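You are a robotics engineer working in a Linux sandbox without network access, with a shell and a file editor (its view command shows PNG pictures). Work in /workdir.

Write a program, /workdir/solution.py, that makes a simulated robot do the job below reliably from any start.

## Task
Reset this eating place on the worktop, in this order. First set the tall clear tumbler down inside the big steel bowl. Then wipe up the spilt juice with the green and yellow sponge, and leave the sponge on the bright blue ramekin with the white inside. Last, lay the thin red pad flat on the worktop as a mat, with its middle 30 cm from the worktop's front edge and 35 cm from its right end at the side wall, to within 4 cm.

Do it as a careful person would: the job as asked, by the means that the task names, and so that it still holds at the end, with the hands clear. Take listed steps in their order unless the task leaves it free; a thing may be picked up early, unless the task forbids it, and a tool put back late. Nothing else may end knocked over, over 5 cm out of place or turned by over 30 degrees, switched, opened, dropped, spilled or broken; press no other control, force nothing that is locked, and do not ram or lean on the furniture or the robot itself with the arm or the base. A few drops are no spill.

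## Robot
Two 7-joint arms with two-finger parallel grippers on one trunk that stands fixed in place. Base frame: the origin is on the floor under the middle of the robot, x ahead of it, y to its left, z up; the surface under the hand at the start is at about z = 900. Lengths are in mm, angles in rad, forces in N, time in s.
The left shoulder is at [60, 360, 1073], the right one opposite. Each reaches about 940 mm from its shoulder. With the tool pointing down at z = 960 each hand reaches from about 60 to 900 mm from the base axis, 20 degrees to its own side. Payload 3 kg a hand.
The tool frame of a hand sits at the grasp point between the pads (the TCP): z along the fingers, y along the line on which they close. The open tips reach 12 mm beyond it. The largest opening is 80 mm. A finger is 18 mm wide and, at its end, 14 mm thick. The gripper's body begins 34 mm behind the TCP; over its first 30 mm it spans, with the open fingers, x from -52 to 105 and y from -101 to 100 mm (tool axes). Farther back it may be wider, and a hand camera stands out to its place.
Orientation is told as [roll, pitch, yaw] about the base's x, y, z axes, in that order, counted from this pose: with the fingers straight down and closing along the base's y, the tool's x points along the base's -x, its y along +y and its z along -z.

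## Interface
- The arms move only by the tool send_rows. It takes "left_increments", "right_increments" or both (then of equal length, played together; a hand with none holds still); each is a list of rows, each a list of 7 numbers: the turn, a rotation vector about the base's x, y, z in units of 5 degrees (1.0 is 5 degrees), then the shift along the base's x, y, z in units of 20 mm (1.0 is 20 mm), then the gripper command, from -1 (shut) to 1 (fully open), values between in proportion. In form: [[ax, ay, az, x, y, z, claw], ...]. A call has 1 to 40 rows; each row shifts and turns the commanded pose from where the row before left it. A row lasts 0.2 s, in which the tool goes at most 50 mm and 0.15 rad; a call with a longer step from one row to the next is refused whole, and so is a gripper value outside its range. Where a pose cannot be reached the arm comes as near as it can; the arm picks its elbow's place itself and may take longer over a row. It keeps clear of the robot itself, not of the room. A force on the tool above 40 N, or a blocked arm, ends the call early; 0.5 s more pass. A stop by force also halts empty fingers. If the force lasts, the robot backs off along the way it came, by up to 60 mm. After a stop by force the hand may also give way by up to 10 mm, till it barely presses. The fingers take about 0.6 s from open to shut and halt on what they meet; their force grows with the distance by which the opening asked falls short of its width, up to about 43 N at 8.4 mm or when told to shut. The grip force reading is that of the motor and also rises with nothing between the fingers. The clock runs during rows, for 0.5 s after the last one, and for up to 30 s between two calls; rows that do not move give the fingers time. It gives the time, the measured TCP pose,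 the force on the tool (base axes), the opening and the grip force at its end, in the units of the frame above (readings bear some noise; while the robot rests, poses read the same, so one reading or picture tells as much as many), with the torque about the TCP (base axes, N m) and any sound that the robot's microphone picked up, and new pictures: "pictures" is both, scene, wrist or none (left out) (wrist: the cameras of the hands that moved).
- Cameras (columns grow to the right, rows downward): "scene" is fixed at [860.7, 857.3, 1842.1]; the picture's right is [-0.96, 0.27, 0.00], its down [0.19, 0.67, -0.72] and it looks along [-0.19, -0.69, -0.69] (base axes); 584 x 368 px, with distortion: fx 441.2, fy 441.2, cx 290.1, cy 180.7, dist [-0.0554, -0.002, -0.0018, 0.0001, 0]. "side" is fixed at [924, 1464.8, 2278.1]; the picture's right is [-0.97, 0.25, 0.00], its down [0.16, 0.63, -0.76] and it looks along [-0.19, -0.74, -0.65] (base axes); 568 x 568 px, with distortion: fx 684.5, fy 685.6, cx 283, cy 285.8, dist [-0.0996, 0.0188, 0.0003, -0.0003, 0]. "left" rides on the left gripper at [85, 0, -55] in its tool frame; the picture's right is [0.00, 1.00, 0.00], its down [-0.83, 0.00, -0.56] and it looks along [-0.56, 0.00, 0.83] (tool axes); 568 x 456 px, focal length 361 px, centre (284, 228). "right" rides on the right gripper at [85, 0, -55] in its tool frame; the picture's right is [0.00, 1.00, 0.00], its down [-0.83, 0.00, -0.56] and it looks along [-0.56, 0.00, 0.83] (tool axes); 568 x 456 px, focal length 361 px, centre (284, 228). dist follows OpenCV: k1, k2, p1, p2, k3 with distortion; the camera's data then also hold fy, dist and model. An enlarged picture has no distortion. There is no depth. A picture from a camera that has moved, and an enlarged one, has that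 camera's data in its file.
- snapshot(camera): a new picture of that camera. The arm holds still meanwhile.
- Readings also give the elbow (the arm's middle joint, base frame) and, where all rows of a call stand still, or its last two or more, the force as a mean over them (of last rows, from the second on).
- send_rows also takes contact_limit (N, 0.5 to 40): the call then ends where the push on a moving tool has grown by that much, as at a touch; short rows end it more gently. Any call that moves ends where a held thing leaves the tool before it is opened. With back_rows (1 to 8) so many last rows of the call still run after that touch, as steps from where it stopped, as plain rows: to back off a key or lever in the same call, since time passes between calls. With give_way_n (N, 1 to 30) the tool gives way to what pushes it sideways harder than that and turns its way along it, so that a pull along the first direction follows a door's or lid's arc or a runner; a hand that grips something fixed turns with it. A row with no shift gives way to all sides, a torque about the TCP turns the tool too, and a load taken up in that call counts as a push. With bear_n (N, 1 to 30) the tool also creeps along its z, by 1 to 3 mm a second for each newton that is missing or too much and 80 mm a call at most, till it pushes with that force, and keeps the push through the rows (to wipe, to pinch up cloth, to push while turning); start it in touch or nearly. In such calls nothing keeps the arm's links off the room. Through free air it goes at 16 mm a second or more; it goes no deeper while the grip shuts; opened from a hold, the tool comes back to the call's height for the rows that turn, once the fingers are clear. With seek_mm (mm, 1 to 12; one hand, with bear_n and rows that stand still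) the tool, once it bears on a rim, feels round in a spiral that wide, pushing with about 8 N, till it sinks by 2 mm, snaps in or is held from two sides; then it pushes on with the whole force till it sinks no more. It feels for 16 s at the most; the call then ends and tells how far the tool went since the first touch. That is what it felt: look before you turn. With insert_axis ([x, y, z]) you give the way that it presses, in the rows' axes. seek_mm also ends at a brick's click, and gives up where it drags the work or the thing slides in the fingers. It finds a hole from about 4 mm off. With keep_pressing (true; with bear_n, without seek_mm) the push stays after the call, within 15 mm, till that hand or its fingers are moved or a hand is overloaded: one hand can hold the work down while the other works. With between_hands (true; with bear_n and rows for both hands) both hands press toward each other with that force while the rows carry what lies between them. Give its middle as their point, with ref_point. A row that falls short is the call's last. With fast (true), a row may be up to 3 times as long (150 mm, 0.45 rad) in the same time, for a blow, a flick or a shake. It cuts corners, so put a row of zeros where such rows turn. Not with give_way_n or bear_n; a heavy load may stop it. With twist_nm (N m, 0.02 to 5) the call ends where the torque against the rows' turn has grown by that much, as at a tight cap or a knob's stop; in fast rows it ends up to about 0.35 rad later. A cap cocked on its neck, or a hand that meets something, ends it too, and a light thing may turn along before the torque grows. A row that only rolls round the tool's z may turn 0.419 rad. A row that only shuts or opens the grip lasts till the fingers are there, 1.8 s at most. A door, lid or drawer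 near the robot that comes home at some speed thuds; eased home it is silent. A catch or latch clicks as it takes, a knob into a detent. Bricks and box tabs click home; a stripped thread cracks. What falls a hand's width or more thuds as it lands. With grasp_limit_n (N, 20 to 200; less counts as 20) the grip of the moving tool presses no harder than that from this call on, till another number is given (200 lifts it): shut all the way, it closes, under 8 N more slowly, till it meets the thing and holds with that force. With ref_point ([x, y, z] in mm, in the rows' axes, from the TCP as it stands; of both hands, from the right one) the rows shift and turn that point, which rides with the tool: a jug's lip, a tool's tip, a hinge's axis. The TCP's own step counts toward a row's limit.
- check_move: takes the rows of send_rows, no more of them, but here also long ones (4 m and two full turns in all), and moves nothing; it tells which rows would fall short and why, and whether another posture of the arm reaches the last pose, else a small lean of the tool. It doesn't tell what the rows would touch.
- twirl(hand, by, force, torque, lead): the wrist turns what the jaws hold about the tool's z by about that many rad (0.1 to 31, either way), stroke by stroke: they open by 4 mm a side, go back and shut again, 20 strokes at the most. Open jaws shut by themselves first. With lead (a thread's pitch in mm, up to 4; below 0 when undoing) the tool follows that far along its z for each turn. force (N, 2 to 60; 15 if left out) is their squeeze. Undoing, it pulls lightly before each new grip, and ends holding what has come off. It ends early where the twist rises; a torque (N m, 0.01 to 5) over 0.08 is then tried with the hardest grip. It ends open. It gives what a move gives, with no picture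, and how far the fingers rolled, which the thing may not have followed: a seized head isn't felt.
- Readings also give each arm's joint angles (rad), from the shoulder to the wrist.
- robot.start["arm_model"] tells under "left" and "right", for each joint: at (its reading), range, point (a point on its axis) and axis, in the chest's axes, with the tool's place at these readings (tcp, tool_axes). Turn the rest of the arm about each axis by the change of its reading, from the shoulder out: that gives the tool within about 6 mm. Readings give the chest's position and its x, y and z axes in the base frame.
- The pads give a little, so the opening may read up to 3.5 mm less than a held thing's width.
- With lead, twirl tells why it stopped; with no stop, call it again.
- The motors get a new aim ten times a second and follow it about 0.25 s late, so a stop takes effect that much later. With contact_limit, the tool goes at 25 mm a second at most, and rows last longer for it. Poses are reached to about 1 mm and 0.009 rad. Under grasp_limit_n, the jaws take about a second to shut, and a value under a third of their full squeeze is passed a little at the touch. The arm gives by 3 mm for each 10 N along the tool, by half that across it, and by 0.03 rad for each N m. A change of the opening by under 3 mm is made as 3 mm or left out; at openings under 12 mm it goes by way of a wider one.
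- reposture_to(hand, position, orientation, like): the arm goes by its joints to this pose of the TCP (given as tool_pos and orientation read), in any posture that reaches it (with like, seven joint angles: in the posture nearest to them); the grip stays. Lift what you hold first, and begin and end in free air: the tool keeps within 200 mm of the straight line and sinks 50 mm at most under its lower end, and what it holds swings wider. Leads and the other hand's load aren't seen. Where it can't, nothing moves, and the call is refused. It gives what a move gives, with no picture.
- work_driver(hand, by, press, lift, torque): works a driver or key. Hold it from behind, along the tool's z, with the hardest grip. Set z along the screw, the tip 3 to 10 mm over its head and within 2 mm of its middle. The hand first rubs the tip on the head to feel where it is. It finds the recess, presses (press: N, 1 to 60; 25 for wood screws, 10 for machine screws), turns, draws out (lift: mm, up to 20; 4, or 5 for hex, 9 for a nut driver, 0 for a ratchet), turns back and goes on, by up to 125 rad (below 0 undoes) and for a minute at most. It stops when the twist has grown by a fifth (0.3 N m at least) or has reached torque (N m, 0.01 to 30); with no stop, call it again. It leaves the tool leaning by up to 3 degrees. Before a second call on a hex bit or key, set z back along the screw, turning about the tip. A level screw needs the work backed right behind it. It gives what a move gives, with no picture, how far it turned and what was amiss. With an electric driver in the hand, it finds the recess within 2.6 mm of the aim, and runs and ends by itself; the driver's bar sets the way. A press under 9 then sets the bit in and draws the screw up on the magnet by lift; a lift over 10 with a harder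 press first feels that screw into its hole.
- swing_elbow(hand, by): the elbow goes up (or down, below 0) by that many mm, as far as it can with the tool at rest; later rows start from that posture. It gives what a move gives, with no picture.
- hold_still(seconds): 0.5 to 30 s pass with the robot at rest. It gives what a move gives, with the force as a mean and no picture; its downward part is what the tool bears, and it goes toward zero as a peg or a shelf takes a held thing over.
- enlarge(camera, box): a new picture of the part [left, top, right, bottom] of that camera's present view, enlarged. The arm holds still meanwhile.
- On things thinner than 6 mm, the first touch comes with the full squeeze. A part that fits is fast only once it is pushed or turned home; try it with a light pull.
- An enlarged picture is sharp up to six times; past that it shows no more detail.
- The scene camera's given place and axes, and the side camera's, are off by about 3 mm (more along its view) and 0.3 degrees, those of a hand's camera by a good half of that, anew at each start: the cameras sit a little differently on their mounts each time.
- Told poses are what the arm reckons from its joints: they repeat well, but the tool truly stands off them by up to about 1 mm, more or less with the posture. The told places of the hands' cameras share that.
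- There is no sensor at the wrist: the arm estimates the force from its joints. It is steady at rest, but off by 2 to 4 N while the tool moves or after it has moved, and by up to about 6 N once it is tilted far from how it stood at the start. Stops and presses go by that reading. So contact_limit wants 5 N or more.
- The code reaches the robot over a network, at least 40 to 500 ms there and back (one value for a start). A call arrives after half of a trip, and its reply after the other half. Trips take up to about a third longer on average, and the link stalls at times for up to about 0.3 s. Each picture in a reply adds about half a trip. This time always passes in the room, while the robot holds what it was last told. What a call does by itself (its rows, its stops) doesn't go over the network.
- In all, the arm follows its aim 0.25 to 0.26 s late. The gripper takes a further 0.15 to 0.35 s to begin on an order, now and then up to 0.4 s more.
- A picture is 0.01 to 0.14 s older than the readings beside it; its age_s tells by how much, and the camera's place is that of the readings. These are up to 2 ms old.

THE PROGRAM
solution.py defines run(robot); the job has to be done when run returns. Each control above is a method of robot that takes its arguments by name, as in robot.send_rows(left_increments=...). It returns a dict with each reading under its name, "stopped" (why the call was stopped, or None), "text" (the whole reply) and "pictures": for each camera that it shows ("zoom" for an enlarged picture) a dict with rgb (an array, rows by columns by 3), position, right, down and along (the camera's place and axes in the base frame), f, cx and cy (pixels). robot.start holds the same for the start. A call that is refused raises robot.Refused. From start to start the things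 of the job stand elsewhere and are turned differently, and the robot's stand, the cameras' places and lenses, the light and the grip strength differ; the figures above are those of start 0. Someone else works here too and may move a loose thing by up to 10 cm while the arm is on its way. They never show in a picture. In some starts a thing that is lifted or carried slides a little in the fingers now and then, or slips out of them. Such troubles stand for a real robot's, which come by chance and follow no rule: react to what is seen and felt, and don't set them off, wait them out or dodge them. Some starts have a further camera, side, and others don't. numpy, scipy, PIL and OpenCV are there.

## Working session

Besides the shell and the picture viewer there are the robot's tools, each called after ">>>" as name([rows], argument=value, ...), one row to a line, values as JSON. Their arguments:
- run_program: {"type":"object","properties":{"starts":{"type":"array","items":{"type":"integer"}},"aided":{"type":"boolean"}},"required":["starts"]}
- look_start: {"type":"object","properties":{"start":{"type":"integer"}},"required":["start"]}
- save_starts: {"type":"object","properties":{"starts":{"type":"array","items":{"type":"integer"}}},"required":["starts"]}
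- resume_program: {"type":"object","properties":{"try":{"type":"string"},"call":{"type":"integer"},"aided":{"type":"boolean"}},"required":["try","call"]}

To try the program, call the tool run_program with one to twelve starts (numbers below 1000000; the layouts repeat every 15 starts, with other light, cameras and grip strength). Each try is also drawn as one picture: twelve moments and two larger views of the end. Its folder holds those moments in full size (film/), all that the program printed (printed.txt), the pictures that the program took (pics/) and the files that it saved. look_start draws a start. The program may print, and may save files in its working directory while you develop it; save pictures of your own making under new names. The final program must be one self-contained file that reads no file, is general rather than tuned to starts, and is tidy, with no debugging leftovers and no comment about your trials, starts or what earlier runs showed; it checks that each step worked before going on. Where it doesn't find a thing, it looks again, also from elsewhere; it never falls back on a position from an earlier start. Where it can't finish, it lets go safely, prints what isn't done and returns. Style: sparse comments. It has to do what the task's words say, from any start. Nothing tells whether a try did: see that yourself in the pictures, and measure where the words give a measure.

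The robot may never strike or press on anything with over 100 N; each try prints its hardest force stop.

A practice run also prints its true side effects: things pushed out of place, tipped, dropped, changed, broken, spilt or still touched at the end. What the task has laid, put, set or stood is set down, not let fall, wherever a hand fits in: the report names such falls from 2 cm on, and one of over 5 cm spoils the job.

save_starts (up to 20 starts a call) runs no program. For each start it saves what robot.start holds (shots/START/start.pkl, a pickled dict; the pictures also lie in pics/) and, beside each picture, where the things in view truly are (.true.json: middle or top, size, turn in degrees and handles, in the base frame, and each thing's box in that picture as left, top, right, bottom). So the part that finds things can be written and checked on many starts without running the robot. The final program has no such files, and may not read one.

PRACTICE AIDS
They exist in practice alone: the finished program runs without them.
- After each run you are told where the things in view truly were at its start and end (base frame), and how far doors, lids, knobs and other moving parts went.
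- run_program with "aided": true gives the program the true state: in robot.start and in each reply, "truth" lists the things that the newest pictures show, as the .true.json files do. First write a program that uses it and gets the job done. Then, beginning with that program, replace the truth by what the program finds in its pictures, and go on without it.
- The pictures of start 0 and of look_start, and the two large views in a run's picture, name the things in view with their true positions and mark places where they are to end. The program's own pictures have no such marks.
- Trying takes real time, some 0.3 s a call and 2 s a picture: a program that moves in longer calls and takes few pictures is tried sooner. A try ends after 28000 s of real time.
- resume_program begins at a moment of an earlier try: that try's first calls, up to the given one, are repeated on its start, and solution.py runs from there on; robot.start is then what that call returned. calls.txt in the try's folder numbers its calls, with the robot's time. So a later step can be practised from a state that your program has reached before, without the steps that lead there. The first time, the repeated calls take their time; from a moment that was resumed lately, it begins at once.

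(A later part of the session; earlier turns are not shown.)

>>> run_program(starts=[224,225,226,227,228,229,230,231,232,233,234,235])

```text
start 224: the program ran to its end; ended at 193 s after 122 calls; force stops 0; side effects: none; picture: runs/038_start224/film.png
truly, at the start (base frame, mm): cut glass tumbler middle [959.0, -193.0, 959.0], turned -116.0 degrees; steel mixing bowl middle [598.0, 156.0, 953.0], turned 4.0 degrees; sponge middle [587.0, -32.0, 916.0]; ramekin middle [791.0, -42.0, 923.0], turned 90.0 degrees; scouring pad middle [816.0, -328.0, 905.0], turned 12.0 degrees; right end of the worktop top [1065.0, -320.0, 900.0], turned -90.0 degrees; oil bottle cap middle [920.0, 285.0, 1113.0], turned -80.0 degrees; yellow egg separator middle [820.0, 138.0, 944.0], turned -115.0 degrees; clean floral bowl middle [830.0, 160.0, 928.0], turned -90.0 degrees; salt pot middle [800.0, 285.0, 920.0], turned -90.0 degrees; oil bottle middle [920.0, 285.0, 1009.0], turned -80.0 degrees; lemon juice jug middle [815.0, 395.0, 940.0], turned 110.0 degrees
truly, at the end (base frame, mm): cut glass tumbler middle [596.0, 153.0, 962.0], turned -82.0 degrees; steel mixing bowl middle [598.0, 156.0, 953.0], turned 4.0 degrees; sponge middle [791.0, -43.0, 962.0]; ramekin middle [791.0, -42.0, 923.0], turned 90.0 degrees; scouring pad middle [800.0, -197.0, 905.0], turned 12.0 degrees; right end of the worktop top [1065.0, -320.0, 900.0], turned -90.0 degrees
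truly, parts that move: dial turns from 0 (shut) to 355 (open) degrees: 0 at the start, 0 to 0 on the way, 0 at the end; kitchen scale tare button slides from 0 (shut) to 2 (open) mm: -0 at the start, -0 to -0 on the way, -0 at the end
All done.

start 225: the program ran to its end; ended at 229 s after 132 calls; force stops 0; side effects: none; picture: runs/038_start225/film.png
truly, at the start (base frame, mm): cut glass tumbler middle [756.0, -277.0, 959.0], turned 153.0 degrees; steel mixing bowl middle [508.0, 276.0, 953.0], turned -77.0 degrees; sponge middle [571.0, 74.0, 916.0]; ramekin middle [700.0, 20.0, 923.0], turned -90.0 degrees; scouring pad middle [537.0, -334.0, 905.0], turned 161.0 degrees; right end of the worktop top [965.0, -320.0, 900.0], turned -90.0 degrees; oil bottle cap middle [820.0, 285.0, 1113.0], turned -80.0 degrees; yellow egg separator middle [720.0, 138.0, 944.0], turned -115.0 degrees; clean floral bowl middle [730.0, 160.0, 928.0], turned -90.0 degrees; salt pot middle [700.0, 285.0, 920.0], turned -90.0 degrees; oil bottle middle [820.0, 285.0, 1009.0], turned -80.0 degrees; lemon juice jug middle [715.0, 395.0, 940.0], turned 110.0 degrees
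truly, at the end (base frame, mm): cut glass tumbler middle [506.0, 274.0, 962.0], turned -159.0 degrees; steel mixing bowl middle [508.0, 276.0, 953.0], turned -77.0 degrees; sponge middle [701.0, 16.0, 962.0]; ramekin middle [700.0, 20.0, 923.0], turned -90.0 degrees; scouring pad middle [699.0, -201.0, 905.0], turned 162.0 degrees; right end of the worktop top [965.0, -320.0, 900.0], turned -90.0 degrees
truly, parts that move: dial turns from 0 (shut) to 355 (open) degrees: 0 at the start, 0 to 0 on the way, 0 at the end; kitchen scale tare button slides from 0 (shut) to 2 (open) mm: -0 at the start, -0 to -0 on the way, -0 at the end
All done.

start 226: the program ran to its end; ended at 210 s after 127 calls; force stops 0; side effects: none; picture: runs/038_start226/film.png
truly, at the start (base frame, mm): cut glass tumbler middle [729.0, -216.0, 959.0], turned -50.0 degrees; steel mixing bowl middle [530.0, 170.0, 953.0], turned -90.0 degrees; sponge middle [577.0, -6.0, 916.0]; ramekin middle [700.0, 20.0, 923.0], turned -90.0 degrees; scouring pad middle [460.0, -332.0, 905.0], turned 54.0 degrees; right end of the worktop top [965.0, -320.0, 900.0], turned -90.0 degrees; oil bottle cap middle [820.0, 285.0, 1113.0], turned -80.0 degrees; yellow egg separator middle [720.0, 138.0, 944.0], turned -115.0 degrees; clean floral bowl middle [730.0, 160.0, 928.0], turned -90.0 degrees; oil bottle middle [820.0, 285.0, 1009.0], turned -80.0 degrees; salt pot middle [700.0, 285.0, 920.0], turned -90.0 degrees; lemon juice jug middle [715.0, 395.0, 940.0], turned 110.0 degrees
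truly, at the end (base frame, mm): cut glass tumbler middle [525.0, 167.0, 962.0], turned -15.0 degrees; steel mixing bowl middle [530.0, 170.0, 953.0], turned -90.0 degrees; sponge middle [702.0, 16.0, 962.0]; ramekin middle [700.0, 20.0, 923.0], turned -90.0 degrees; scouring pad middle [695.0, -197.0, 905.0], turned 54.0 degrees; right end of the worktop top [965.0, -320.0, 900.0], turned -90.0 degrees
truly, parts that move: dial turns from 0 (shut) to 355 (open) degrees: 0 at the start, 0 to 0 on the way, 0 at the end; kitchen scale tare button slides from 0 (shut) to 2 (open) mm: -0 at the start, -0 to -0 on the way, -0 at the end
All done.

start 227: the program ran to its end; ended at 189 s after 121 calls; force stops 0; side effects: none; picture: runs/038_start227/film.png
truly, at the start (base frame, mm): cut glass tumbler middle [898.0, -296.0, 959.0], turned -146.0 degrees; steel mixing bowl middle [541.0, 168.0, 953.0], turned 94.0 degrees; sponge middle [534.0, -37.0, 916.0]; ramekin middle [750.0, 20.0, 923.0], turned -90.0 degrees; scouring pad middle [714.0, -360.0, 905.0], turned -113.0 degrees; right end of the worktop top [1015.0, -320.0, 900.0], turned -90.0 degrees; yellow egg separator middle [770.0, 138.0, 944.0], turned -115.0 degrees; oil bottle cap middle [870.0, 285.0, 1113.0], turned -80.0 degrees; salt pot middle [750.0, 285.0, 920.0], turned -90.0 degrees; clean floral bowl middle [780.0, 160.0, 928.0], turned -90.0 degrees; lemon juice jug middle [765.0, 395.0, 940.0], turned 110.0 degrees; oil bottle middle [870.0, 285.0, 1009.0], turned -80.0 degrees
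truly, at the end (base frame, mm): cut glass tumbler middle [540.0, 165.0, 962.0], turned -105.0 degrees; steel mixing bowl middle [541.0, 168.0, 953.0], turned 94.0 degrees; sponge middle [748.0, 16.0, 962.0]; ramekin middle [750.0, 20.0, 923.0], turned -90.0 degrees; scouring pad middle [751.0, -196.0, 905.0], turned -114.0 degrees; right end of the worktop top [1015.0, -320.0, 900.0], turned -90.0 degrees
truly, parts that move: dial turns from 0 (shut) to 355 (open) degrees: 0 at the start, 0 to 0 on the way, 0 at the end; kitchen scale tare button slides from 0 (shut) to 2 (open) mm: -0 at the start, -0 to -0 on the way, -0 at the end
All done.

start 228: the program ran to its end; ended at 203 s after 122 calls; force stops 0; side effects: none; picture: runs/038_start228/film.png
truly, at the start (base frame, mm): cut glass tumbler middle [764.0, -226.0, 959.0], turned -38.0 degrees; steel mixing bowl middle [504.0, 157.0, 953.0], turned -179.0 degrees; sponge middle [461.0, -49.0, 916.0]; ramekin middle [733.0, -39.0, 923.0], turned -170.0 degrees; scouring pad middle [606.0, -412.0, 905.0], turned -128.0 degrees; right end of the worktop top [965.0, -320.0, 900.0], turned -90.0 degrees; oil bottle cap middle [820.0, 285.0, 1113.0], turned -80.0 degrees; yellow egg separator middle [720.0, 138.0, 944.0], turned -115.0 degrees; clean floral bowl middle [730.0, 160.0, 928.0], turned -90.0 degrees; oil bottle middle [820.0, 285.0, 1009.0], turned -80.0 degrees; salt pot middle [700.0, 285.0, 920.0], turned -90.0 degrees; lemon juice jug middle [715.0, 395.0, 940.0], turned 110.0 degrees; kitchen scale tare button middle [884.0, 135.0, 919.0], slid to -0.0 (shut 0.0, open 2.0)
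truly, at the end (base frame, mm): cut glass tumbler middle [501.0, 152.0, 962.0], turned 0.0 degrees; steel mixing bowl middle [504.0, 157.0, 953.0], turned -179.0 degrees; sponge middle [734.0, -38.0, 962.0]; ramekin middle [733.0, -39.0, 923.0], turned -170.0 degrees; scouring pad middle [698.0, -195.0, 905.0], turned -128.0 degrees; right end of the worktop top [965.0, -320.0, 900.0], turned -90.0 degrees
truly, parts that move: kitchen scale tare button slides from 0 (shut) to 2 (open) mm: -0 at the start, -0 to -0 on the way, -0 at the end; dial turns from 0 (shut) to 355 (open) degrees: 0 at the start, 0 to 0 on the way, 0 at the end
All done.

start 229: the program ran to its end; ended at 198 s after 120 calls; force stops 0; side effects: none; picture: runs/038_start229/film.png
truly, at the start (base frame, mm): cut glass tumbler middle [881.0, -288.0, 959.0], turned 40.0 degrees; steel mixing bowl middle [580.0, 170.0, 953.0], turned -90.0 degrees; sponge middle [548.0, -54.0, 916.0]; ramekin middle [750.0, 20.0, 923.0], turned -90.0 degrees; scouring pad middle [548.0, -359.0, 905.0], turned 143.0 degrees; right end of the worktop top [1015.0, -320.0, 900.0], turned -90.0 degrees
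truly, at the end (base frame, mm): cut glass tumbler middle [579.0, 168.0, 962.0], turned 81.0 degrees; steel mixing bowl middle [580.0, 170.0, 953.0], turned -90.0 degrees; sponge middle [750.0, 15.0, 962.0]; ramekin middle [750.0, 20.0, 923.0], turned -90.0 degrees; scouring pad middle [750.0, -201.0, 905.0], turned 143.0 degrees; right end of the worktop top [1015.0, -320.0, 900.0], turned -90.0 degrees
truly, parts that move: dial turns from 0 (shut) to 355 (open) degrees: 0 at the start, 0 to 0 on the way, 0 at the end; kitchen scale tare button slides from 0 (shut) to 2 (open) mm: -0 at the start, -0 to -0 on the way, -0 at the end
All done.

start 230: the program ran to its end; ended at 231 s after 123 calls; force stops 0; side effects: none; picture: runs/038_start230/film.png
truly, at the start (base frame, mm): cut glass tumbler middle [733.0, -303.0, 959.0], turned -119.0 degrees; steel mixing bowl middle [530.0, 120.0, 953.0], turned -90.0 degrees; sponge middle [588.0, -81.0, 916.0]; ramekin middle [717.0, -77.0, 923.0], turned 18.0 degrees; scouring pad middle [507.0, -387.0, 905.0], turned -12.0 degrees; right end of the worktop top [965.0, -370.0, 900.0], turned -90.0 degrees; oil bottle cap middle [820.0, 235.0, 1113.0], turned -80.0 degrees; yellow egg separator middle [720.0, 88.0, 944.0], turned -115.0 degrees; clean floral bowl middle [730.0, 110.0, 928.0], turned -90.0 degrees; salt pot middle [700.0, 235.0, 920.0], turned -90.0 degrees; oil bottle middle [820.0, 235.0, 1009.0], turned -80.0 degrees; lemon juice jug middle [715.0, 345.0, 940.0], turned 110.0 degrees
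truly, at the end (base frame, mm): cut glass tumbler middle [530.0, 119.0, 962.0], turned -79.0 degrees; steel mixing bowl middle [530.0, 120.0, 953.0], turned -90.0 degrees; sponge middle [718.0, -76.0, 962.0]; ramekin middle [717.0, -77.0, 923.0], turned 18.0 degrees; scouring pad middle [697.0, -247.0, 905.0], turned -12.0 degrees; right end of the worktop top [965.0, -370.0, 900.0], turned -90.0 degrees
truly, parts that move: dial turns from 0 (shut) to 355 (open) degrees: 0 at the start, 0 to 0 on the way, 0 at the end; kitchen scale tare button slides from 0 (shut) to 2 (open) mm: -0 at the start, -0 to -0 on the way, -0 at the end
All done.

start 231: the program ran to its end; ended at 191 s after 120 calls; force stops 0; side effects: none; picture: runs/038_start231/film.png
truly, at the start (base frame, mm): cut glass tumbler middle [705.0, -389.0, 959.0], turned -168.0 degrees; steel mixing bowl middle [530.0, 120.0, 953.0], turned -90.0 degrees; sponge middle [603.0, -92.0, 916.0]; ramekin middle [766.0, -111.0, 923.0], turned -170.0 degrees; scouring pad middle [536.0, -400.0, 905.0], turned -2.0 degrees; right end of the worktop top [965.0, -370.0, 900.0], turned -90.0 degrees; yellow egg separator middle [720.0, 88.0, 944.0], turned -115.0 degrees; oil bottle cap middle [820.0, 235.0, 1113.0], turned -80.0 degrees; clean floral bowl middle [730.0, 110.0, 928.0], turned -90.0 degrees
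truly, at the end (base frame, mm): cut glass tumbler middle [530.0, 117.0, 962.0], turned -120.0 degrees; steel mixing bowl middle [530.0, 120.0, 953.0], turned -90.0 degrees; sponge middle [767.0, -109.0, 962.0]; ramekin middle [766.0, -111.0, 923.0], turned -170.0 degrees; scouring pad middle [696.0, -248.0, 905.0], turned -3.0 degrees; right end of the worktop top [965.0, -370.0, 900.0], turned -90.0 degrees
truly, parts that move: dial turns from 0 (shut) to 355 (open) degrees: 0 at the start, 0 to 0 on the way, 0 at the end; kitchen scale tare button slides from 0 (shut) to 2 (open) mm: -0 at the start, -0 to -0 on the way, -0 at the end
All done.

start 232: the program ran to its end; ended at 254 s after 148 calls; force stops 0; side effects: none; picture: runs/038_start232/film.png
truly, at the start (base frame, mm): cut glass tumbler middle [826.0, -238.0, 959.0], turned 76.0 degrees; steel mixing bowl middle [580.0, 170.0, 953.0], turned -90.0 degrees; sponge middle [541.0, -8.0, 916.0]; ramekin middle [849.0, -34.0, 923.0], turned -88.0 degrees; scouring pad middle [520.0, -264.0, 905.0], turned 66.0 degrees; right end of the worktop top [1015.0, -320.0, 900.0], turned -90.0 degrees; oil bottle cap middle [870.0, 285.0, 1113.0], turned -80.0 degrees; yellow egg separator middle [770.0, 138.0, 944.0], turned -115.0 degrees; clean floral bowl middle [780.0, 160.0, 928.0], turned -90.0 degrees; oil bottle middle [870.0, 285.0, 1009.0], turned -80.0 degrees; salt pot middle [750.0, 285.0, 920.0], turned -90.0 degrees; lemon juice jug middle [765.0, 395.0, 940.0], turned 110.0 degrees
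truly, at the end (base frame, mm): cut glass tumbler middle [579.0, 167.0, 962.0], turned 114.0 degrees; steel mixing bowl middle [580.0, 170.0, 953.0], turned -90.0 degrees; sponge middle [850.0, -33.0, 962.0]; ramekin middle [849.0, -34.0, 923.0], turned -88.0 degrees; scouring pad middle [740.0, -197.0, 905.0], turned 66.0 degrees; right end of the worktop top [1015.0, -320.0, 900.0], turned -90.0 degrees
truly, parts that move: dial turns from 0 (shut) to 355 (open) degrees: 0 at the start, 0 to 0 on the way, 0 at the end; kitchen scale tare button slides from 0 (shut) to 2 (open) mm: -0 at the start, -0 to -0 on the way, -0 at the end
All done.

start 233: the program ran to its end; ended at 260 s after 133 calls; force stops 0; side effects: none; picture: runs/038_start233/film.png
truly, at the start (base frame, mm): cut glass tumbler middle [811.0, -203.0, 959.0], turned -128.0 degrees; steel mixing bowl middle [530.0, 170.0, 953.0], turned -90.0 degrees; sponge middle [535.0, 6.0, 916.0]; ramekin middle [700.0, 20.0, 923.0], turned -90.0 degrees; scouring pad middle [484.0, -248.0, 905.0], turned 3.0 degrees; right end of the worktop top [965.0, -320.0, 900.0], turned -90.0 degrees; yellow egg separator middle [720.0, 138.0, 944.0], turned -115.0 degrees; oil bottle cap middle [820.0, 285.0, 1113.0], turned -80.0 degrees; clean floral bowl middle [730.0, 160.0, 928.0], turned -90.0 degrees; salt pot middle [700.0, 285.0, 920.0], turned -90.0 degrees
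truly, at the end (base frame, mm): cut glass tumbler middle [527.0, 168.0, 962.0], turned -91.0 degrees; steel mixing bowl middle [530.0, 170.0, 953.0], turned -90.0 degrees; sponge middle [701.0, 14.0, 962.0]; ramekin middle [700.0, 20.0, 923.0], turned -90.0 degrees; scouring pad middle [698.0, -196.0, 905.0], turned 3.0 degrees; right end of the worktop top [965.0, -320.0, 900.0], turned -90.0 degrees
truly, parts that move: dial turns from 0 (shut) to 355 (open) degrees: 0 at the start, 0 to 0 on the way, 0 at the end; kitchen scale tare button slides from 0 (shut) to 2 (open) mm: -0 at the start, -0 to -0 on the way, -0 at the end
All done.

start 234: the program ran to its end; ended at 212 s after 124 calls; force stops 0; side effects: none; picture: runs/038_start234/film.png
truly, at the start (base frame, mm): cut glass tumbler middle [803.0, -354.0, 959.0], turned 80.0 degrees; steel mixing bowl middle [503.0, 247.0, 953.0], turned 164.0 degrees; sponge middle [455.0, -89.0, 916.0]; ramekin middle [700.0, -30.0, 923.0], turned -90.0 degrees; scouring pad middle [467.0, -474.0, 905.0], turned -49.0 degrees; right end of the worktop top [965.0, -370.0, 900.0], turned -90.0 degrees; oil bottle cap middle [820.0, 235.0, 1113.0], turned -80.0 degrees; yellow egg separator middle [720.0, 88.0, 944.0], turned -115.0 degrees; clean floral bowl middle [730.0, 110.0, 928.0], turned -90.0 degrees
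truly, at the end (base frame, mm): cut glass tumbler middle [497.0, 245.0, 962.0], turned 134.0 degrees; steel mixing bowl middle [503.0, 247.0, 953.0], turned 164.0 degrees; sponge middle [701.0, -33.0, 962.0]; ramekin middle [700.0, -30.0, 923.0], turned -90.0 degrees; scouring pad middle [694.0, -252.0, 905.0], turned -50.0 degrees; right end of the worktop top [965.0, -370.0, 900.0], turned -90.0 degrees
truly, parts that move: dial turns from 0 (shut) to 355 (open) degrees: 0 at the start, 0 to 0 on the way, 0 at the end; kitchen scale tare button slides from 0 (shut) to 2 (open) mm: -0 at the start, -0 to -0 on the way, -0 at the end
All done.

start 235: the program ran to its end; ended at 259 s after 149 calls; force stops 0; side effects: none; picture: runs/038_start235/film.png
truly, at the start (base frame, mm): cut glass tumbler middle [778.0, -183.0, 959.0], turned -123.0 degrees; steel mixing bowl middle [562.0, 175.0, 953.0], turned -90.0 degrees; sponge middle [571.0, -15.0, 916.0]; ramekin middle [750.0, 20.0, 923.0], turned -90.0 degrees; scouring pad middle [555.0, -437.0, 905.0], turned -32.0 degrees; right end of the worktop top [1015.0, -320.0, 900.0], turned -90.0 degrees; oil bottle cap middle [870.0, 285.0, 1113.0], turned -80.0 degrees; yellow egg separator middle [770.0, 138.0, 944.0], turned -115.0 degrees; clean floral bowl middle [780.0, 160.0, 928.0], turned -90.0 degrees; salt pot middle [750.0, 285.0, 920.0], turned -90.0 degrees; oil bottle middle [870.0, 285.0, 1009.0], turned -80.0 degrees
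truly, at the end (base frame, mm): cut glass tumbler middle [559.0, 174.0, 962.0], turned -85.0 degrees; steel mixing bowl middle [562.0, 175.0, 953.0], turned -90.0 degrees; sponge middle [752.0, 16.0, 962.0]; ramekin middle [750.0, 20.0, 923.0], turned -90.0 degrees; scouring pad middle [748.0, -196.0, 905.0], turned -32.0 degrees; right end of the worktop top [1015.0, -320.0, 900.0], turned -90.0 degrees
truly, parts that move: dial turns from 0 (shut) to 355 (open) degrees: 0 at the start, 0 to 0 on the way, 0 at the end; kitchen scale tare button slides from 0 (shut) to 2 (open) mm: -0 at the start, -0 to -0 on the way, -0 at the end
set the tumbler in the bowl: stopped in row 3 (right hand): the held thing left the tool; the commanded pose is now the measured one
All done.
```

View /workdir/runs/038_start235/film.png

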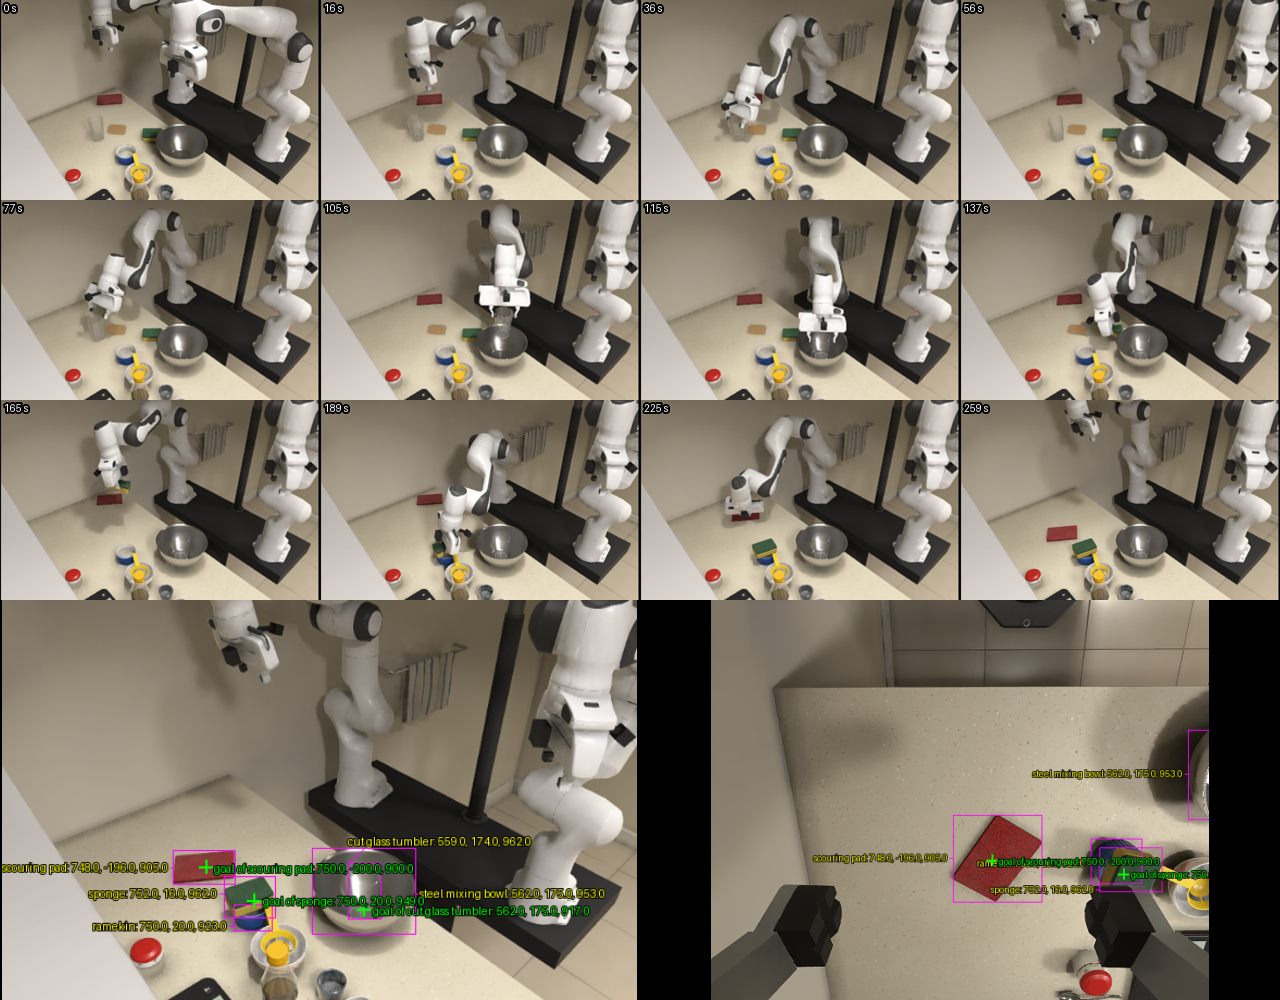

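```bash
cd /workdir && cat > dev/ends.py <<'E'
import sys,glob,cv2,numpy as np
tiles=[]
for run in sys.argv[2:]:
    for d in sorted(glob.glob(f'runs/{run}_start*')):
        P=sorted(glob.glob(d+'/pics/*_right.png'))
        a=cv2.imread(P[1]); 
        f=cv2.imread(d+'/film.png')
        b=f[600:1000,711:1209]
        t=np.hstack([cv2.resize(a,(250,200),interpolation=cv2.INTER_AREA),cv2.resize(b,(250,200),interpolation=cv2.INTER_AREA)])
        cv2.putText(t,d.split('start')[-1],(4,16),0,0.6,(0,0,255),2)
        tiles.append(t)
while len(tiles)%4: tiles.append(np.zeros_like(tiles[0]))
cv2.imwrite(sys.argv[1],np.vstack([np.hstack(tiles[i:i+4]) for i in range(0,len(tiles),4)]))
E
python3 dev/ends.py /tmp/ends_a.png 037 038
```

```text
(no output)
```

View /tmp/ends_a.png

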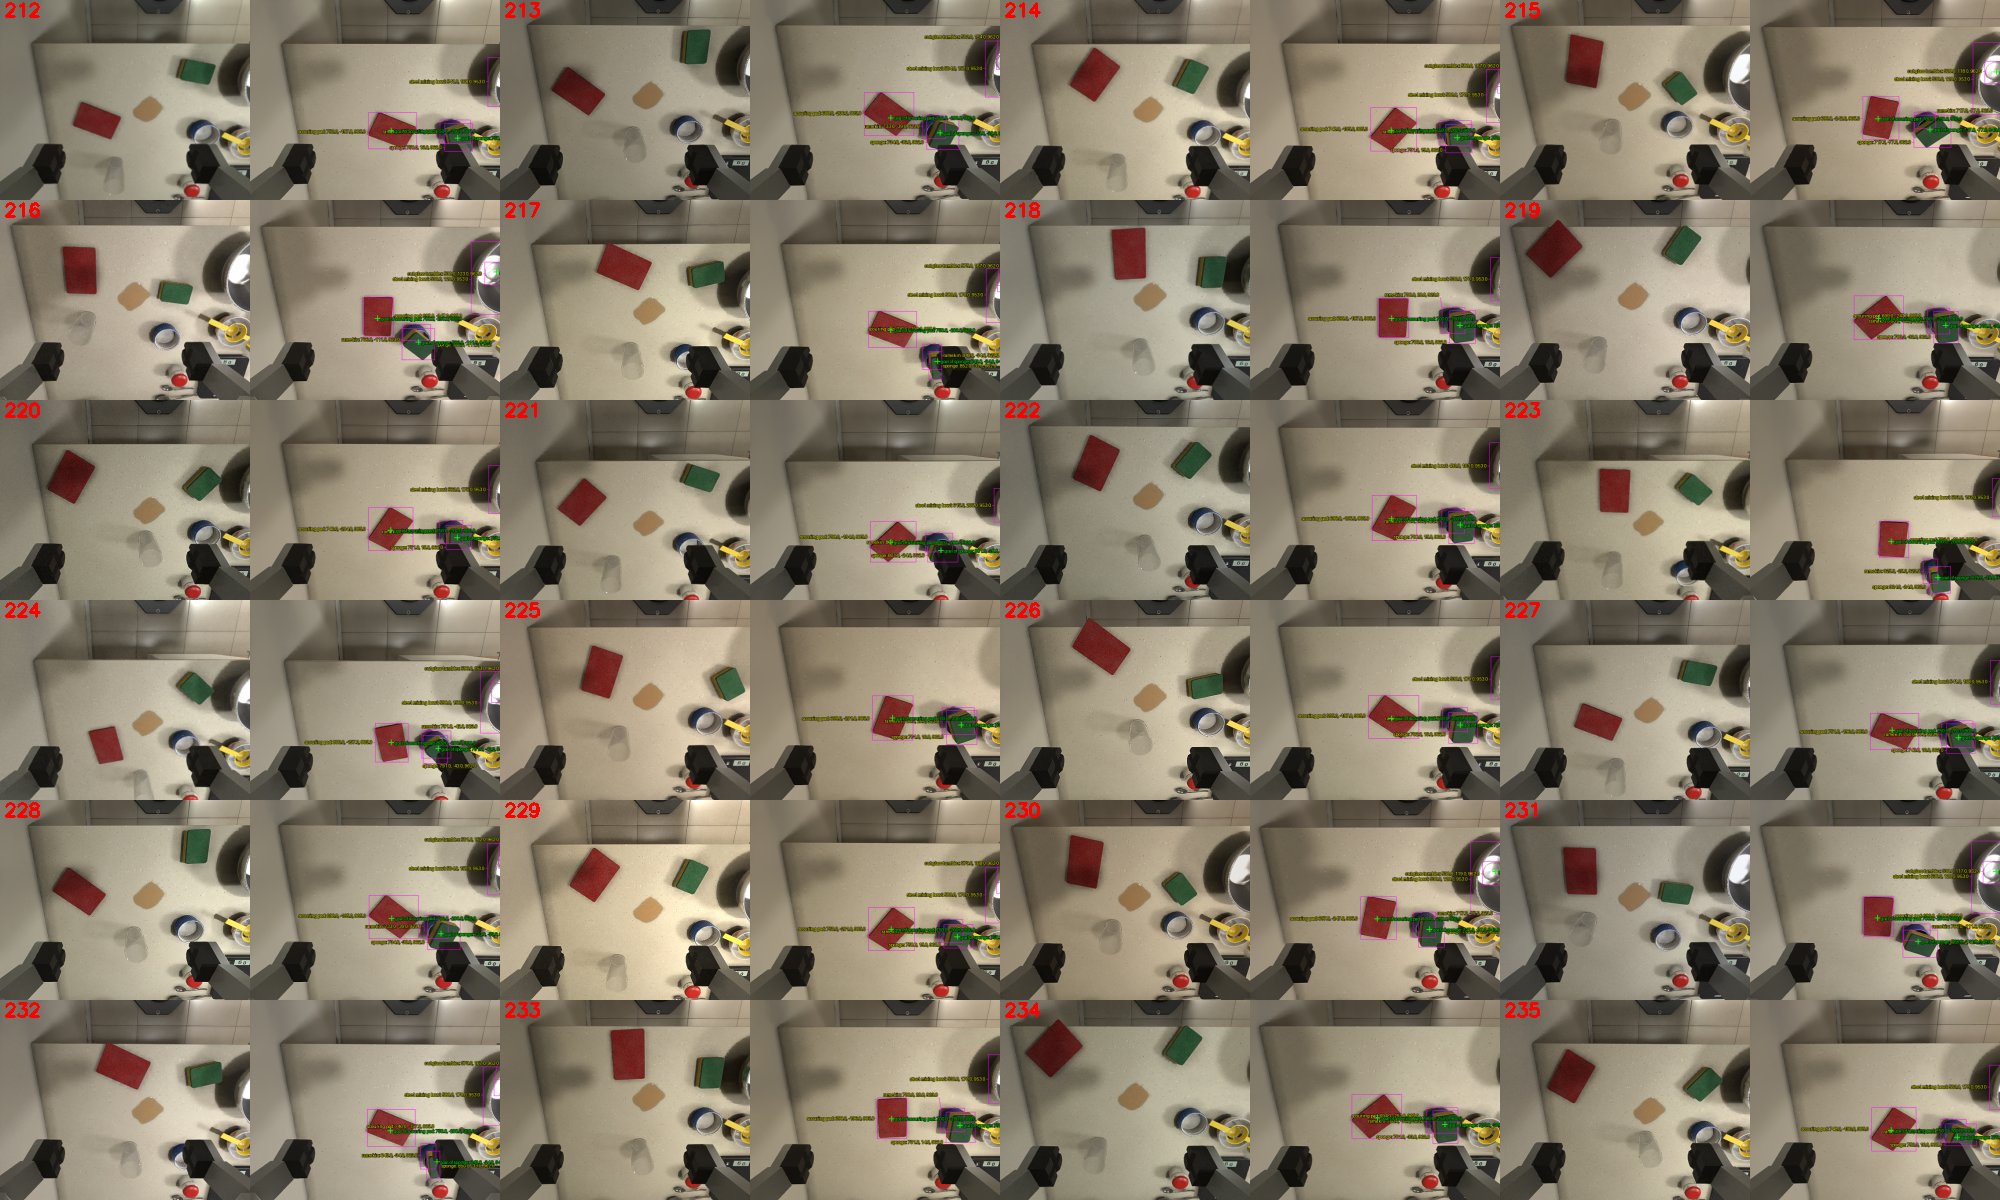

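>>> run_program(starts=[5236,5237,5238,5239,5240,5241,5242,5243,5244,5245,5246,5247])

```text
start 5236: the program ran to its end; ended at 222 s after 119 calls; force stops 0; side effects: none; picture: runs/039_start5236/film.png
truly, at the start (base frame, mm): cut glass tumbler middle [729.0, -216.0, 959.0], turned -50.0 degrees; steel mixing bowl middle [530.0, 170.0, 953.0], turned -90.0 degrees; sponge middle [577.0, -6.0, 916.0]; ramekin middle [700.0, 20.0, 923.0], turned -90.0 degrees; scouring pad middle [460.0, -332.0, 905.0], turned 54.0 degrees; right end of the worktop top [965.0, -320.0, 900.0], turned -90.0 degrees; oil bottle cap middle [820.0, 285.0, 1113.0], turned -80.0 degrees; yellow egg separator middle [720.0, 138.0, 944.0], turned -115.0 degrees; clean floral bowl middle [730.0, 160.0, 928.0], turned -90.0 degrees; salt pot middle [700.0, 285.0, 920.0], turned -90.0 degrees; oil bottle middle [820.0, 285.0, 1009.0], turned -80.0 degrees; lemon juice jug middle [715.0, 395.0, 940.0], turned 110.0 degrees
truly, at the end (base frame, mm): cut glass tumbler middle [530.0, 167.0, 962.0], turned -14.0 degrees; steel mixing bowl middle [530.0, 170.0, 953.0], turned -90.0 degrees; sponge middle [701.0, 15.0, 962.0]; ramekin middle [700.0, 20.0, 923.0], turned -90.0 degrees; scouring pad middle [699.0, -196.0, 905.0], turned 54.0 degrees; right end of the worktop top [965.0, -320.0, 900.0], turned -90.0 degrees
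truly, parts that move: dial turns from 0 (shut) to 355 (open) degrees: 0 at the start, 0 to 0 on the way, 0 at the end; kitchen scale tare button slides from 0 (shut) to 2 (open) mm: -0 at the start, -0 to -0 on the way, -0 at the end
All done.

start 5237: the program ran to its end; ended at 363 s after 120 calls; force stops 0; side effects: sponge was laid on the spill, not wiped over it; picture: runs/039_start5237/film.png
truly, at the start (base frame, mm): cut glass tumbler middle [898.0, -296.0, 959.0], turned -146.0 degrees; steel mixing bowl middle [541.0, 168.0, 953.0], turned 94.0 degrees; sponge middle [534.0, -37.0, 916.0]; ramekin middle [750.0, 20.0, 923.0], turned -90.0 degrees; scouring pad middle [714.0, -360.0, 905.0], turned -113.0 degrees; right end of the worktop top [1015.0, -320.0, 900.0], turned -90.0 degrees
truly, at the end (base frame, mm): cut glass tumbler middle [847.0, -452.0, 932.0], turned -147.0 degrees; steel mixing bowl middle [541.0, 168.0, 953.0], turned 94.0 degrees; sponge middle [534.0, -37.0, 916.0]; ramekin middle [750.0, 20.0, 923.0], turned -90.0 degrees; scouring pad middle [714.0, -360.0, 905.0], turned -113.0 degrees; right end of the worktop top [1015.0, -320.0, 900.0], turned -90.0 degrees
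truly, parts that move: dial turns from 0 (shut) to 355 (open) degrees: 0 at the start, 0 to 0 on the way, 0 at the end; kitchen scale tare button slides from 0 (shut) to 2 (open) mm: -0 at the start, -0 to -0 on the way, -0 at the end
set the tumbler in the bowl: stopped in row 4 (right hand): the held thing left the tool; the commanded pose is now the measured one
set the tumbler in the bowl: stopped in row 6 (right hand): the held thing left the tool; the commanded pose is now the measured one
set the tumbler in the bowl: there is no clear way for the hand
set the tumbler in the bowl: there is no clear way for the hand
set the tumbler in the bowl: there is no clear way for the hand
set the tumbler in the bowl: there is no clear way for the hand
Not done: set the tumbler in the bowl; wipe up the juice; leave the sponge on the ramekin; lay the pad in its place

start 5238: the program ran to its end; ended at 198 s after 122 calls; force stops 0; side effects: none; picture: runs/039_start5238/film.png
truly, at the start (base frame, mm): cut glass tumbler middle [764.0, -226.0, 959.0], turned -38.0 degrees; steel mixing bowl middle [504.0, 157.0, 953.0], turned -179.0 degrees; sponge middle [461.0, -49.0, 916.0]; ramekin middle [733.0, -39.0, 923.0], turned -170.0 degrees; scouring pad middle [606.0, -412.0, 905.0], turned -128.0 degrees; right end of the worktop top [965.0, -320.0, 900.0], turned -90.0 degrees; oil bottle cap middle [820.0, 285.0, 1113.0], turned -80.0 degrees; yellow egg separator middle [720.0, 138.0, 944.0], turned -115.0 degrees
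truly, at the end (base frame, mm): cut glass tumbler middle [499.0, 152.0, 962.0], turned 0.0 degrees; steel mixing bowl middle [504.0, 157.0, 953.0], turned -179.0 degrees; sponge middle [748.0, -9.0, 962.0]; ramekin middle [746.0, -11.0, 923.0], turned -172.0 degrees; scouring pad middle [701.0, -197.0, 905.0], turned -127.0 degrees; right end of the worktop top [965.0, -320.0, 900.0], turned -90.0 degrees
truly, parts that move: dial turns from 0 (shut) to 355 (open) degrees: 0 at the start, 0 to 0 on the way, 0 at the end; kitchen scale tare button slides from 0 (shut) to 2 (open) mm: -0 at the start, -0 to -0 on the way, -0 at the end
All done.

start 5239: the program ran to its end; ended at 199 s after 120 calls; force stops 0; side effects: none; picture: runs/039_start5239/film.png
truly, at the start (base frame, mm): cut glass tumbler middle [881.0, -288.0, 959.0], turned 40.0 degrees; steel mixing bowl middle [580.0, 170.0, 953.0], turned -90.0 degrees; sponge middle [548.0, -54.0, 916.0]; ramekin middle [750.0, 20.0, 923.0], turned -90.0 degrees; scouring pad middle [548.0, -359.0, 905.0], turned 143.0 degrees; right end of the worktop top [1015.0, -320.0, 900.0], turned -90.0 degrees; yellow egg separator middle [770.0, 138.0, 944.0], turned -115.0 degrees; oil bottle cap middle [870.0, 285.0, 1113.0], turned -80.0 degrees; clean floral bowl middle [780.0, 160.0, 928.0], turned -90.0 degrees; salt pot middle [750.0, 285.0, 920.0], turned -90.0 degrees
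truly, at the end (base frame, mm): cut glass tumbler middle [580.0, 170.0, 962.0], turned 81.0 degrees; steel mixing bowl middle [580.0, 170.0, 953.0], turned -90.0 degrees; sponge middle [750.0, 16.0, 962.0]; ramekin middle [750.0, 20.0, 923.0], turned -90.0 degrees; scouring pad middle [750.0, -192.0, 905.0], turned 143.0 degrees; right end of the worktop top [1015.0, -320.0, 900.0], turned -90.0 degrees
truly, parts that move: dial turns from 0 (shut) to 355 (open) degrees: 0 at the start, 0 to 0 on the way, 0 at the end; kitchen scale tare button slides from 0 (shut) to 2 (open) mm: -0 at the start, -0 to -0 on the way, -0 at the end
All done.

start 5240: the program ran to its end; ended at 239 s after 129 calls; force stops 0; side effects: none; picture: runs/039_start5240/film.png
truly, at the start (base frame, mm): cut glass tumbler middle [733.0, -303.0, 959.0], turned -119.0 degrees; steel mixing bowl middle [530.0, 120.0, 953.0], turned -90.0 degrees; sponge middle [588.0, -81.0, 916.0]; ramekin middle [717.0, -77.0, 923.0], turned 18.0 degrees; scouring pad middle [507.0, -387.0, 905.0], turned -12.0 degrees; right end of the worktop top [965.0, -370.0, 900.0], turned -90.0 degrees; oil bottle cap middle [820.0, 235.0, 1113.0], turned -80.0 degrees
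truly, at the end (base frame, mm): cut glass tumbler middle [528.0, 119.0, 962.0], turned -81.0 degrees; steel mixing bowl middle [530.0, 120.0, 953.0], turned -90.0 degrees; sponge middle [717.0, -77.0, 962.0]; ramekin middle [717.0, -77.0, 923.0], turned 18.0 degrees; scouring pad middle [699.0, -246.0, 905.0], turned -12.0 degrees; right end of the worktop top [965.0, -370.0, 900.0], turned -90.0 degrees
truly, parts that move: dial turns from 0 (shut) to 355 (open) degrees: 0 at the start, 0 to 0 on the way, 0 at the end; kitchen scale tare button slides from 0 (shut) to 2 (open) mm: -0 at the start, -0 to -0 on the way, -0 at the end
All done.

start 5241: the program ran to its end; ended at 191 s after 121 calls; force stops 0; side effects: none; picture: runs/039_start5241/film.png
truly, at the start (base frame, mm): cut glass tumbler middle [705.0, -389.0, 959.0], turned -168.0 degrees; steel mixing bowl middle [530.0, 120.0, 953.0], turned -90.0 degrees; sponge middle [603.0, -92.0, 916.0]; ramekin middle [766.0, -111.0, 923.0], turned -170.0 degrees; scouring pad middle [536.0, -400.0, 905.0], turned -2.0 degrees; right end of the worktop top [965.0, -370.0, 900.0], turned -90.0 degrees; oil bottle cap middle [820.0, 235.0, 1113.0], turned -80.0 degrees; yellow egg separator middle [720.0, 88.0, 944.0], turned -115.0 degrees
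truly, at the end (base frame, mm): cut glass tumbler middle [528.0, 117.0, 962.0], turned -120.0 degrees; steel mixing bowl middle [530.0, 120.0, 953.0], turned -90.0 degrees; sponge middle [767.0, -109.0, 962.0]; ramekin middle [766.0, -111.0, 923.0], turned -170.0 degrees; scouring pad middle [699.0, -246.0, 905.0], turned -2.0 degrees; right end of the worktop top [965.0, -370.0, 900.0], turned -90.0 degrees
truly, parts that move: dial turns from 0 (shut) to 355 (open) degrees: 0 at the start, 0 to 0 on the way, 0 at the end; kitchen scale tare button slides from 0 (shut) to 2 (open) mm: -0 at the start, -0 to -0 on the way, -0 at the end
All done.

start 5242: the program ran to its end; ended at 276 s after 144 calls; force stops 0; side effects: none; picture: runs/039_start5242/film.png
truly, at the start (base frame, mm): cut glass tumbler middle [826.0, -238.0, 959.0], turned 76.0 degrees; steel mixing bowl middle [580.0, 170.0, 953.0], turned -90.0 degrees; sponge middle [541.0, -8.0, 916.0]; ramekin middle [849.0, -34.0, 923.0], turned -88.0 degrees; scouring pad middle [520.0, -264.0, 905.0], turned 66.0 degrees; right end of the worktop top [1015.0, -320.0, 900.0], turned -90.0 degrees; yellow egg separator middle [770.0, 138.0, 944.0], turned -115.0 degrees; clean floral bowl middle [780.0, 160.0, 928.0], turned -90.0 degrees
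truly, at the end (base frame, mm): cut glass tumbler middle [580.0, 169.0, 962.0], turned 116.0 degrees; steel mixing bowl middle [580.0, 170.0, 953.0], turned -90.0 degrees; sponge middle [850.0, -34.0, 962.0]; ramekin middle [849.0, -34.0, 923.0], turned -88.0 degrees; scouring pad middle [746.0, -195.0, 905.0], turned 66.0 degrees; right end of the worktop top [1015.0, -320.0, 900.0], turned -90.0 degrees
truly, parts that move: dial turns from 0 (shut) to 355 (open) degrees: 0 at the start, 0 to 0 on the way, 0 at the end; kitchen scale tare button slides from 0 (shut) to 2 (open) mm: -0 at the start, -0 to -0 on the way, -0 at the end
All done.

start 5243: the program ran to its end; ended at 414 s after 219 calls; force stops 0; side effects: sponge tipped; sponge was laid on the spill, not wiped over it; picture: runs/039_start5243/film.png
truly, at the start (base frame, mm): cut glass tumbler middle [811.0, -203.0, 959.0], turned -128.0 degrees; steel mixing bowl middle [530.0, 170.0, 953.0], turned -90.0 degrees; sponge middle [535.0, 6.0, 916.0]; ramekin middle [700.0, 20.0, 923.0], turned -90.0 degrees; scouring pad middle [484.0, -248.0, 905.0], turned 3.0 degrees; right end of the worktop top [965.0, -320.0, 900.0], turned -90.0 degrees; oil bottle cap middle [820.0, 285.0, 1113.0], turned -80.0 degrees; yellow egg separator middle [720.0, 138.0, 944.0], turned -115.0 degrees; oil bottle middle [820.0, 285.0, 1009.0], turned -80.0 degrees; clean floral bowl middle [730.0, 160.0, 928.0], turned -90.0 degrees; salt pot middle [700.0, 285.0, 920.0], turned -90.0 degrees; lemon juice jug middle [715.0, 395.0, 940.0], turned 110.0 degrees; kitchen scale tare button middle [884.0, 135.0, 919.0], slid to -0.0 (shut 0.0, open 2.0)
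truly, at the end (base frame, mm): cut glass tumbler middle [529.0, 166.0, 962.0], turned -91.0 degrees; steel mixing bowl middle [530.0, 170.0, 953.0], turned -90.0 degrees; sponge middle [535.0, -54.0, 933.0]; ramekin middle [700.0, 20.0, 923.0], turned -90.0 degrees; scouring pad middle [484.0, -248.0, 905.0], turned 3.0 degrees; right end of the worktop top [965.0, -320.0, 900.0], turned -90.0 degrees
truly, parts that move: kitchen scale tare button slides from 0 (shut) to 2 (open) mm: -0 at the start, -0 to -0 on the way, -0 at the end; dial turns from 0 (shut) to 355 (open) degrees: 0 at the start, 0 to 0 on the way, 0 at the end
wipe up the juice: the sponge is nowhere to be seen
wipe up the juice: the sponge is nowhere to be seen
wipe up the juice: the sponge is nowhere to be seen
wipe up the juice: the sponge is nowhere to be seen
wipe up the juice: the sponge is nowhere to be seen
wipe up the juice: the sponge is nowhere to be seen
Not done: wipe up the juice; leave the sponge on the ramekin; lay the pad in its place

start 5244: the program ran to its end; ended at 201 s after 125 calls; force stops 0; side effects: none; picture: runs/039_start5244/film.png
truly, at the start (base frame, mm): cut glass tumbler middle [803.0, -354.0, 959.0], turned 80.0 degrees; steel mixing bowl middle [503.0, 247.0, 953.0], turned 164.0 degrees; sponge middle [455.0, -89.0, 916.0]; ramekin middle [700.0, -30.0, 923.0], turned -90.0 degrees; scouring pad middle [467.0, -474.0, 905.0], turned -49.0 degrees; right end of the worktop top [965.0, -370.0, 900.0], turned -90.0 degrees; oil bottle cap middle [820.0, 235.0, 1113.0], turned -80.0 degrees; yellow egg separator middle [720.0, 88.0, 944.0], turned -115.0 degrees; clean floral bowl middle [730.0, 110.0, 928.0], turned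 -90.0 degrees; salt pot middle [700.0, 235.0, 920.0], turned -90.0 degrees; oil bottle middle [820.0, 235.0, 1009.0], turned -80.0 degrees
truly, at the end (base frame, mm): cut glass tumbler middle [502.0, 246.0, 962.0], turned 133.0 degrees; steel mixing bowl middle [503.0, 247.0, 953.0], turned 164.0 degrees; sponge middle [703.0, -34.0, 962.0]; ramekin middle [700.0, -30.0, 923.0], turned -90.0 degrees; scouring pad middle [698.0, -245.0, 905.0], turned -49.0 degrees; right end of the worktop top [965.0, -370.0, 900.0], turned -90.0 degrees
truly, parts that move: dial turns from 0 (shut) to 355 (open) degrees: 0 at the start, 0 to 0 on the way, 0 at the end; kitchen scale tare button slides from 0 (shut) to 2 (open) mm: -0 at the start, -0 to -0 on the way, -0 at the end
All done.

start 5245: the program ran to its end; ended at 227 s after 126 calls; force stops 0; side effects: none; picture: runs/039_start5245/film.png
truly, at the start (base frame, mm): cut glass tumbler middle [778.0, -183.0, 959.0], turned -123.0 degrees; steel mixing bowl middle [562.0, 175.0, 953.0], turned -90.0 degrees; sponge middle [571.0, -15.0, 916.0]; ramekin middle [750.0, 20.0, 923.0], turned -90.0 degrees; scouring pad middle [555.0, -437.0, 905.0], turned -32.0 degrees; right end of the worktop top [1015.0, -320.0, 900.0], turned -90.0 degrees; oil bottle cap middle [870.0, 285.0, 1113.0], turned -80.0 degrees; yellow egg separator middle [770.0, 138.0, 944.0], turned -115.0 degrees
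truly, at the end (base frame, mm): cut glass tumbler middle [557.0, 173.0, 962.0], turned -82.0 degrees; steel mixing bowl middle [562.0, 175.0, 953.0], turned -90.0 degrees; sponge middle [751.0, 15.0, 962.0]; ramekin middle [750.0, 20.0, 923.0], turned -90.0 degrees; scouring pad middle [748.0, -197.0, 905.0], turned -33.0 degrees; right end of the worktop top [1015.0, -320.0, 900.0], turned -90.0 degrees
truly, parts that move: dial turns from 0 (shut) to 355 (open) degrees: 0 at the start, 0 to 0 on the way, 0 at the end; kitchen scale tare button slides from 0 (shut) to 2 (open) mm: -0 at the start, -0 to -0 on the way, -0 at the end
All done.

start 5246: the program ran to its end; ended at 428 s after 208 calls; force stops 0; side effects: sponge was laid on the spill, not wiped over it; picture: runs/039_start5246/film.png
truly, at the start (base frame, mm): cut glass tumbler middle [889.0, -309.0, 959.0], turned -7.0 degrees; steel mixing bowl middle [615.0, 205.0, 953.0], turned 83.0 degrees; sponge middle [553.0, -23.0, 916.0]; ramekin middle [801.0, -28.0, 923.0], turned -127.0 degrees; scouring pad middle [641.0, -410.0, 905.0], turned -43.0 degrees; right end of the worktop top [1065.0, -320.0, 900.0], turned -90.0 degrees; oil bottle cap middle [920.0, 285.0, 1113.0], turned -80.0 degrees; yellow egg separator middle [820.0, 138.0, 944.0], turned -115.0 degrees; salt pot middle [800.0, 285.0, 920.0], turned -90.0 degrees; clean floral bowl middle [830.0, 160.0, 928.0], turned -90.0 degrees; oil bottle middle [920.0, 285.0, 1009.0], turned -80.0 degrees; lemon juice jug middle [815.0, 395.0, 940.0], turned 110.0 degrees
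truly, at the end (base frame, mm): cut glass tumbler middle [610.0, 204.0, 962.0], turned 8.0 degrees; steel mixing bowl middle [615.0, 205.0, 953.0], turned 83.0 degrees; sponge middle [800.0, -26.0, 962.0]; ramekin middle [801.0, -28.0, 923.0], turned -127.0 degrees; scouring pad middle [789.0, -190.0, 905.0], turned -42.0 degrees; right end of the worktop top [1065.0, -320.0, 900.0], turned -90.0 degrees
truly, parts that move: dial turns from 0 (shut) to 355 (open) degrees: 0 at the start, 0 to 0 on the way, 0 at the end; kitchen scale tare button slides from 0 (shut) to 2 (open) mm: -0 at the start, -0 to -0 on the way, -0 at the end
set the tumbler in the bowl: stopped in row 4 (right hand): the held thing left the tool; the commanded pose is now the measured one
All done.

start 5247: the program ran to its end; ended at 200 s after 120 calls; force stops 0; side effects: none; picture: runs/039_start5247/film.png
truly, at the start (base frame, mm): cut glass tumbler middle [796.0, -183.0, 959.0], turned 41.0 degrees; steel mixing bowl middle [492.0, 163.0, 953.0], turned 10.0 degrees; sponge middle [497.0, -56.0, 916.0]; ramekin middle [700.0, 20.0, 923.0], turned -90.0 degrees; scouring pad middle [512.0, -352.0, 905.0], turned -26.0 degrees; right end of the worktop top [965.0, -320.0, 900.0], turned -90.0 degrees; oil bottle cap middle [820.0, 285.0, 1113.0], turned -80.0 degrees
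truly, at the end (base frame, mm): cut glass tumbler middle [489.0, 159.0, 962.0], turned 77.0 degrees; steel mixing bowl middle [492.0, 163.0, 953.0], turned 10.0 degrees; sponge middle [701.0, 15.0, 962.0]; ramekin middle [700.0, 20.0, 923.0], turned -90.0 degrees; scouring pad middle [699.0, -198.0, 905.0], turned -26.0 degrees; right end of the worktop top [965.0, -320.0, 900.0], turned -90.0 degrees
truly, parts that move: dial turns from 0 (shut) to 355 (open) degrees: 0 at the start, 0 to 0 on the way, 0 at the end; kitchen scale tare button slides from 0 (shut) to 2 (open) mm: -0 at the start, -0 to -0 on the way, -0 at the end
All done.
```

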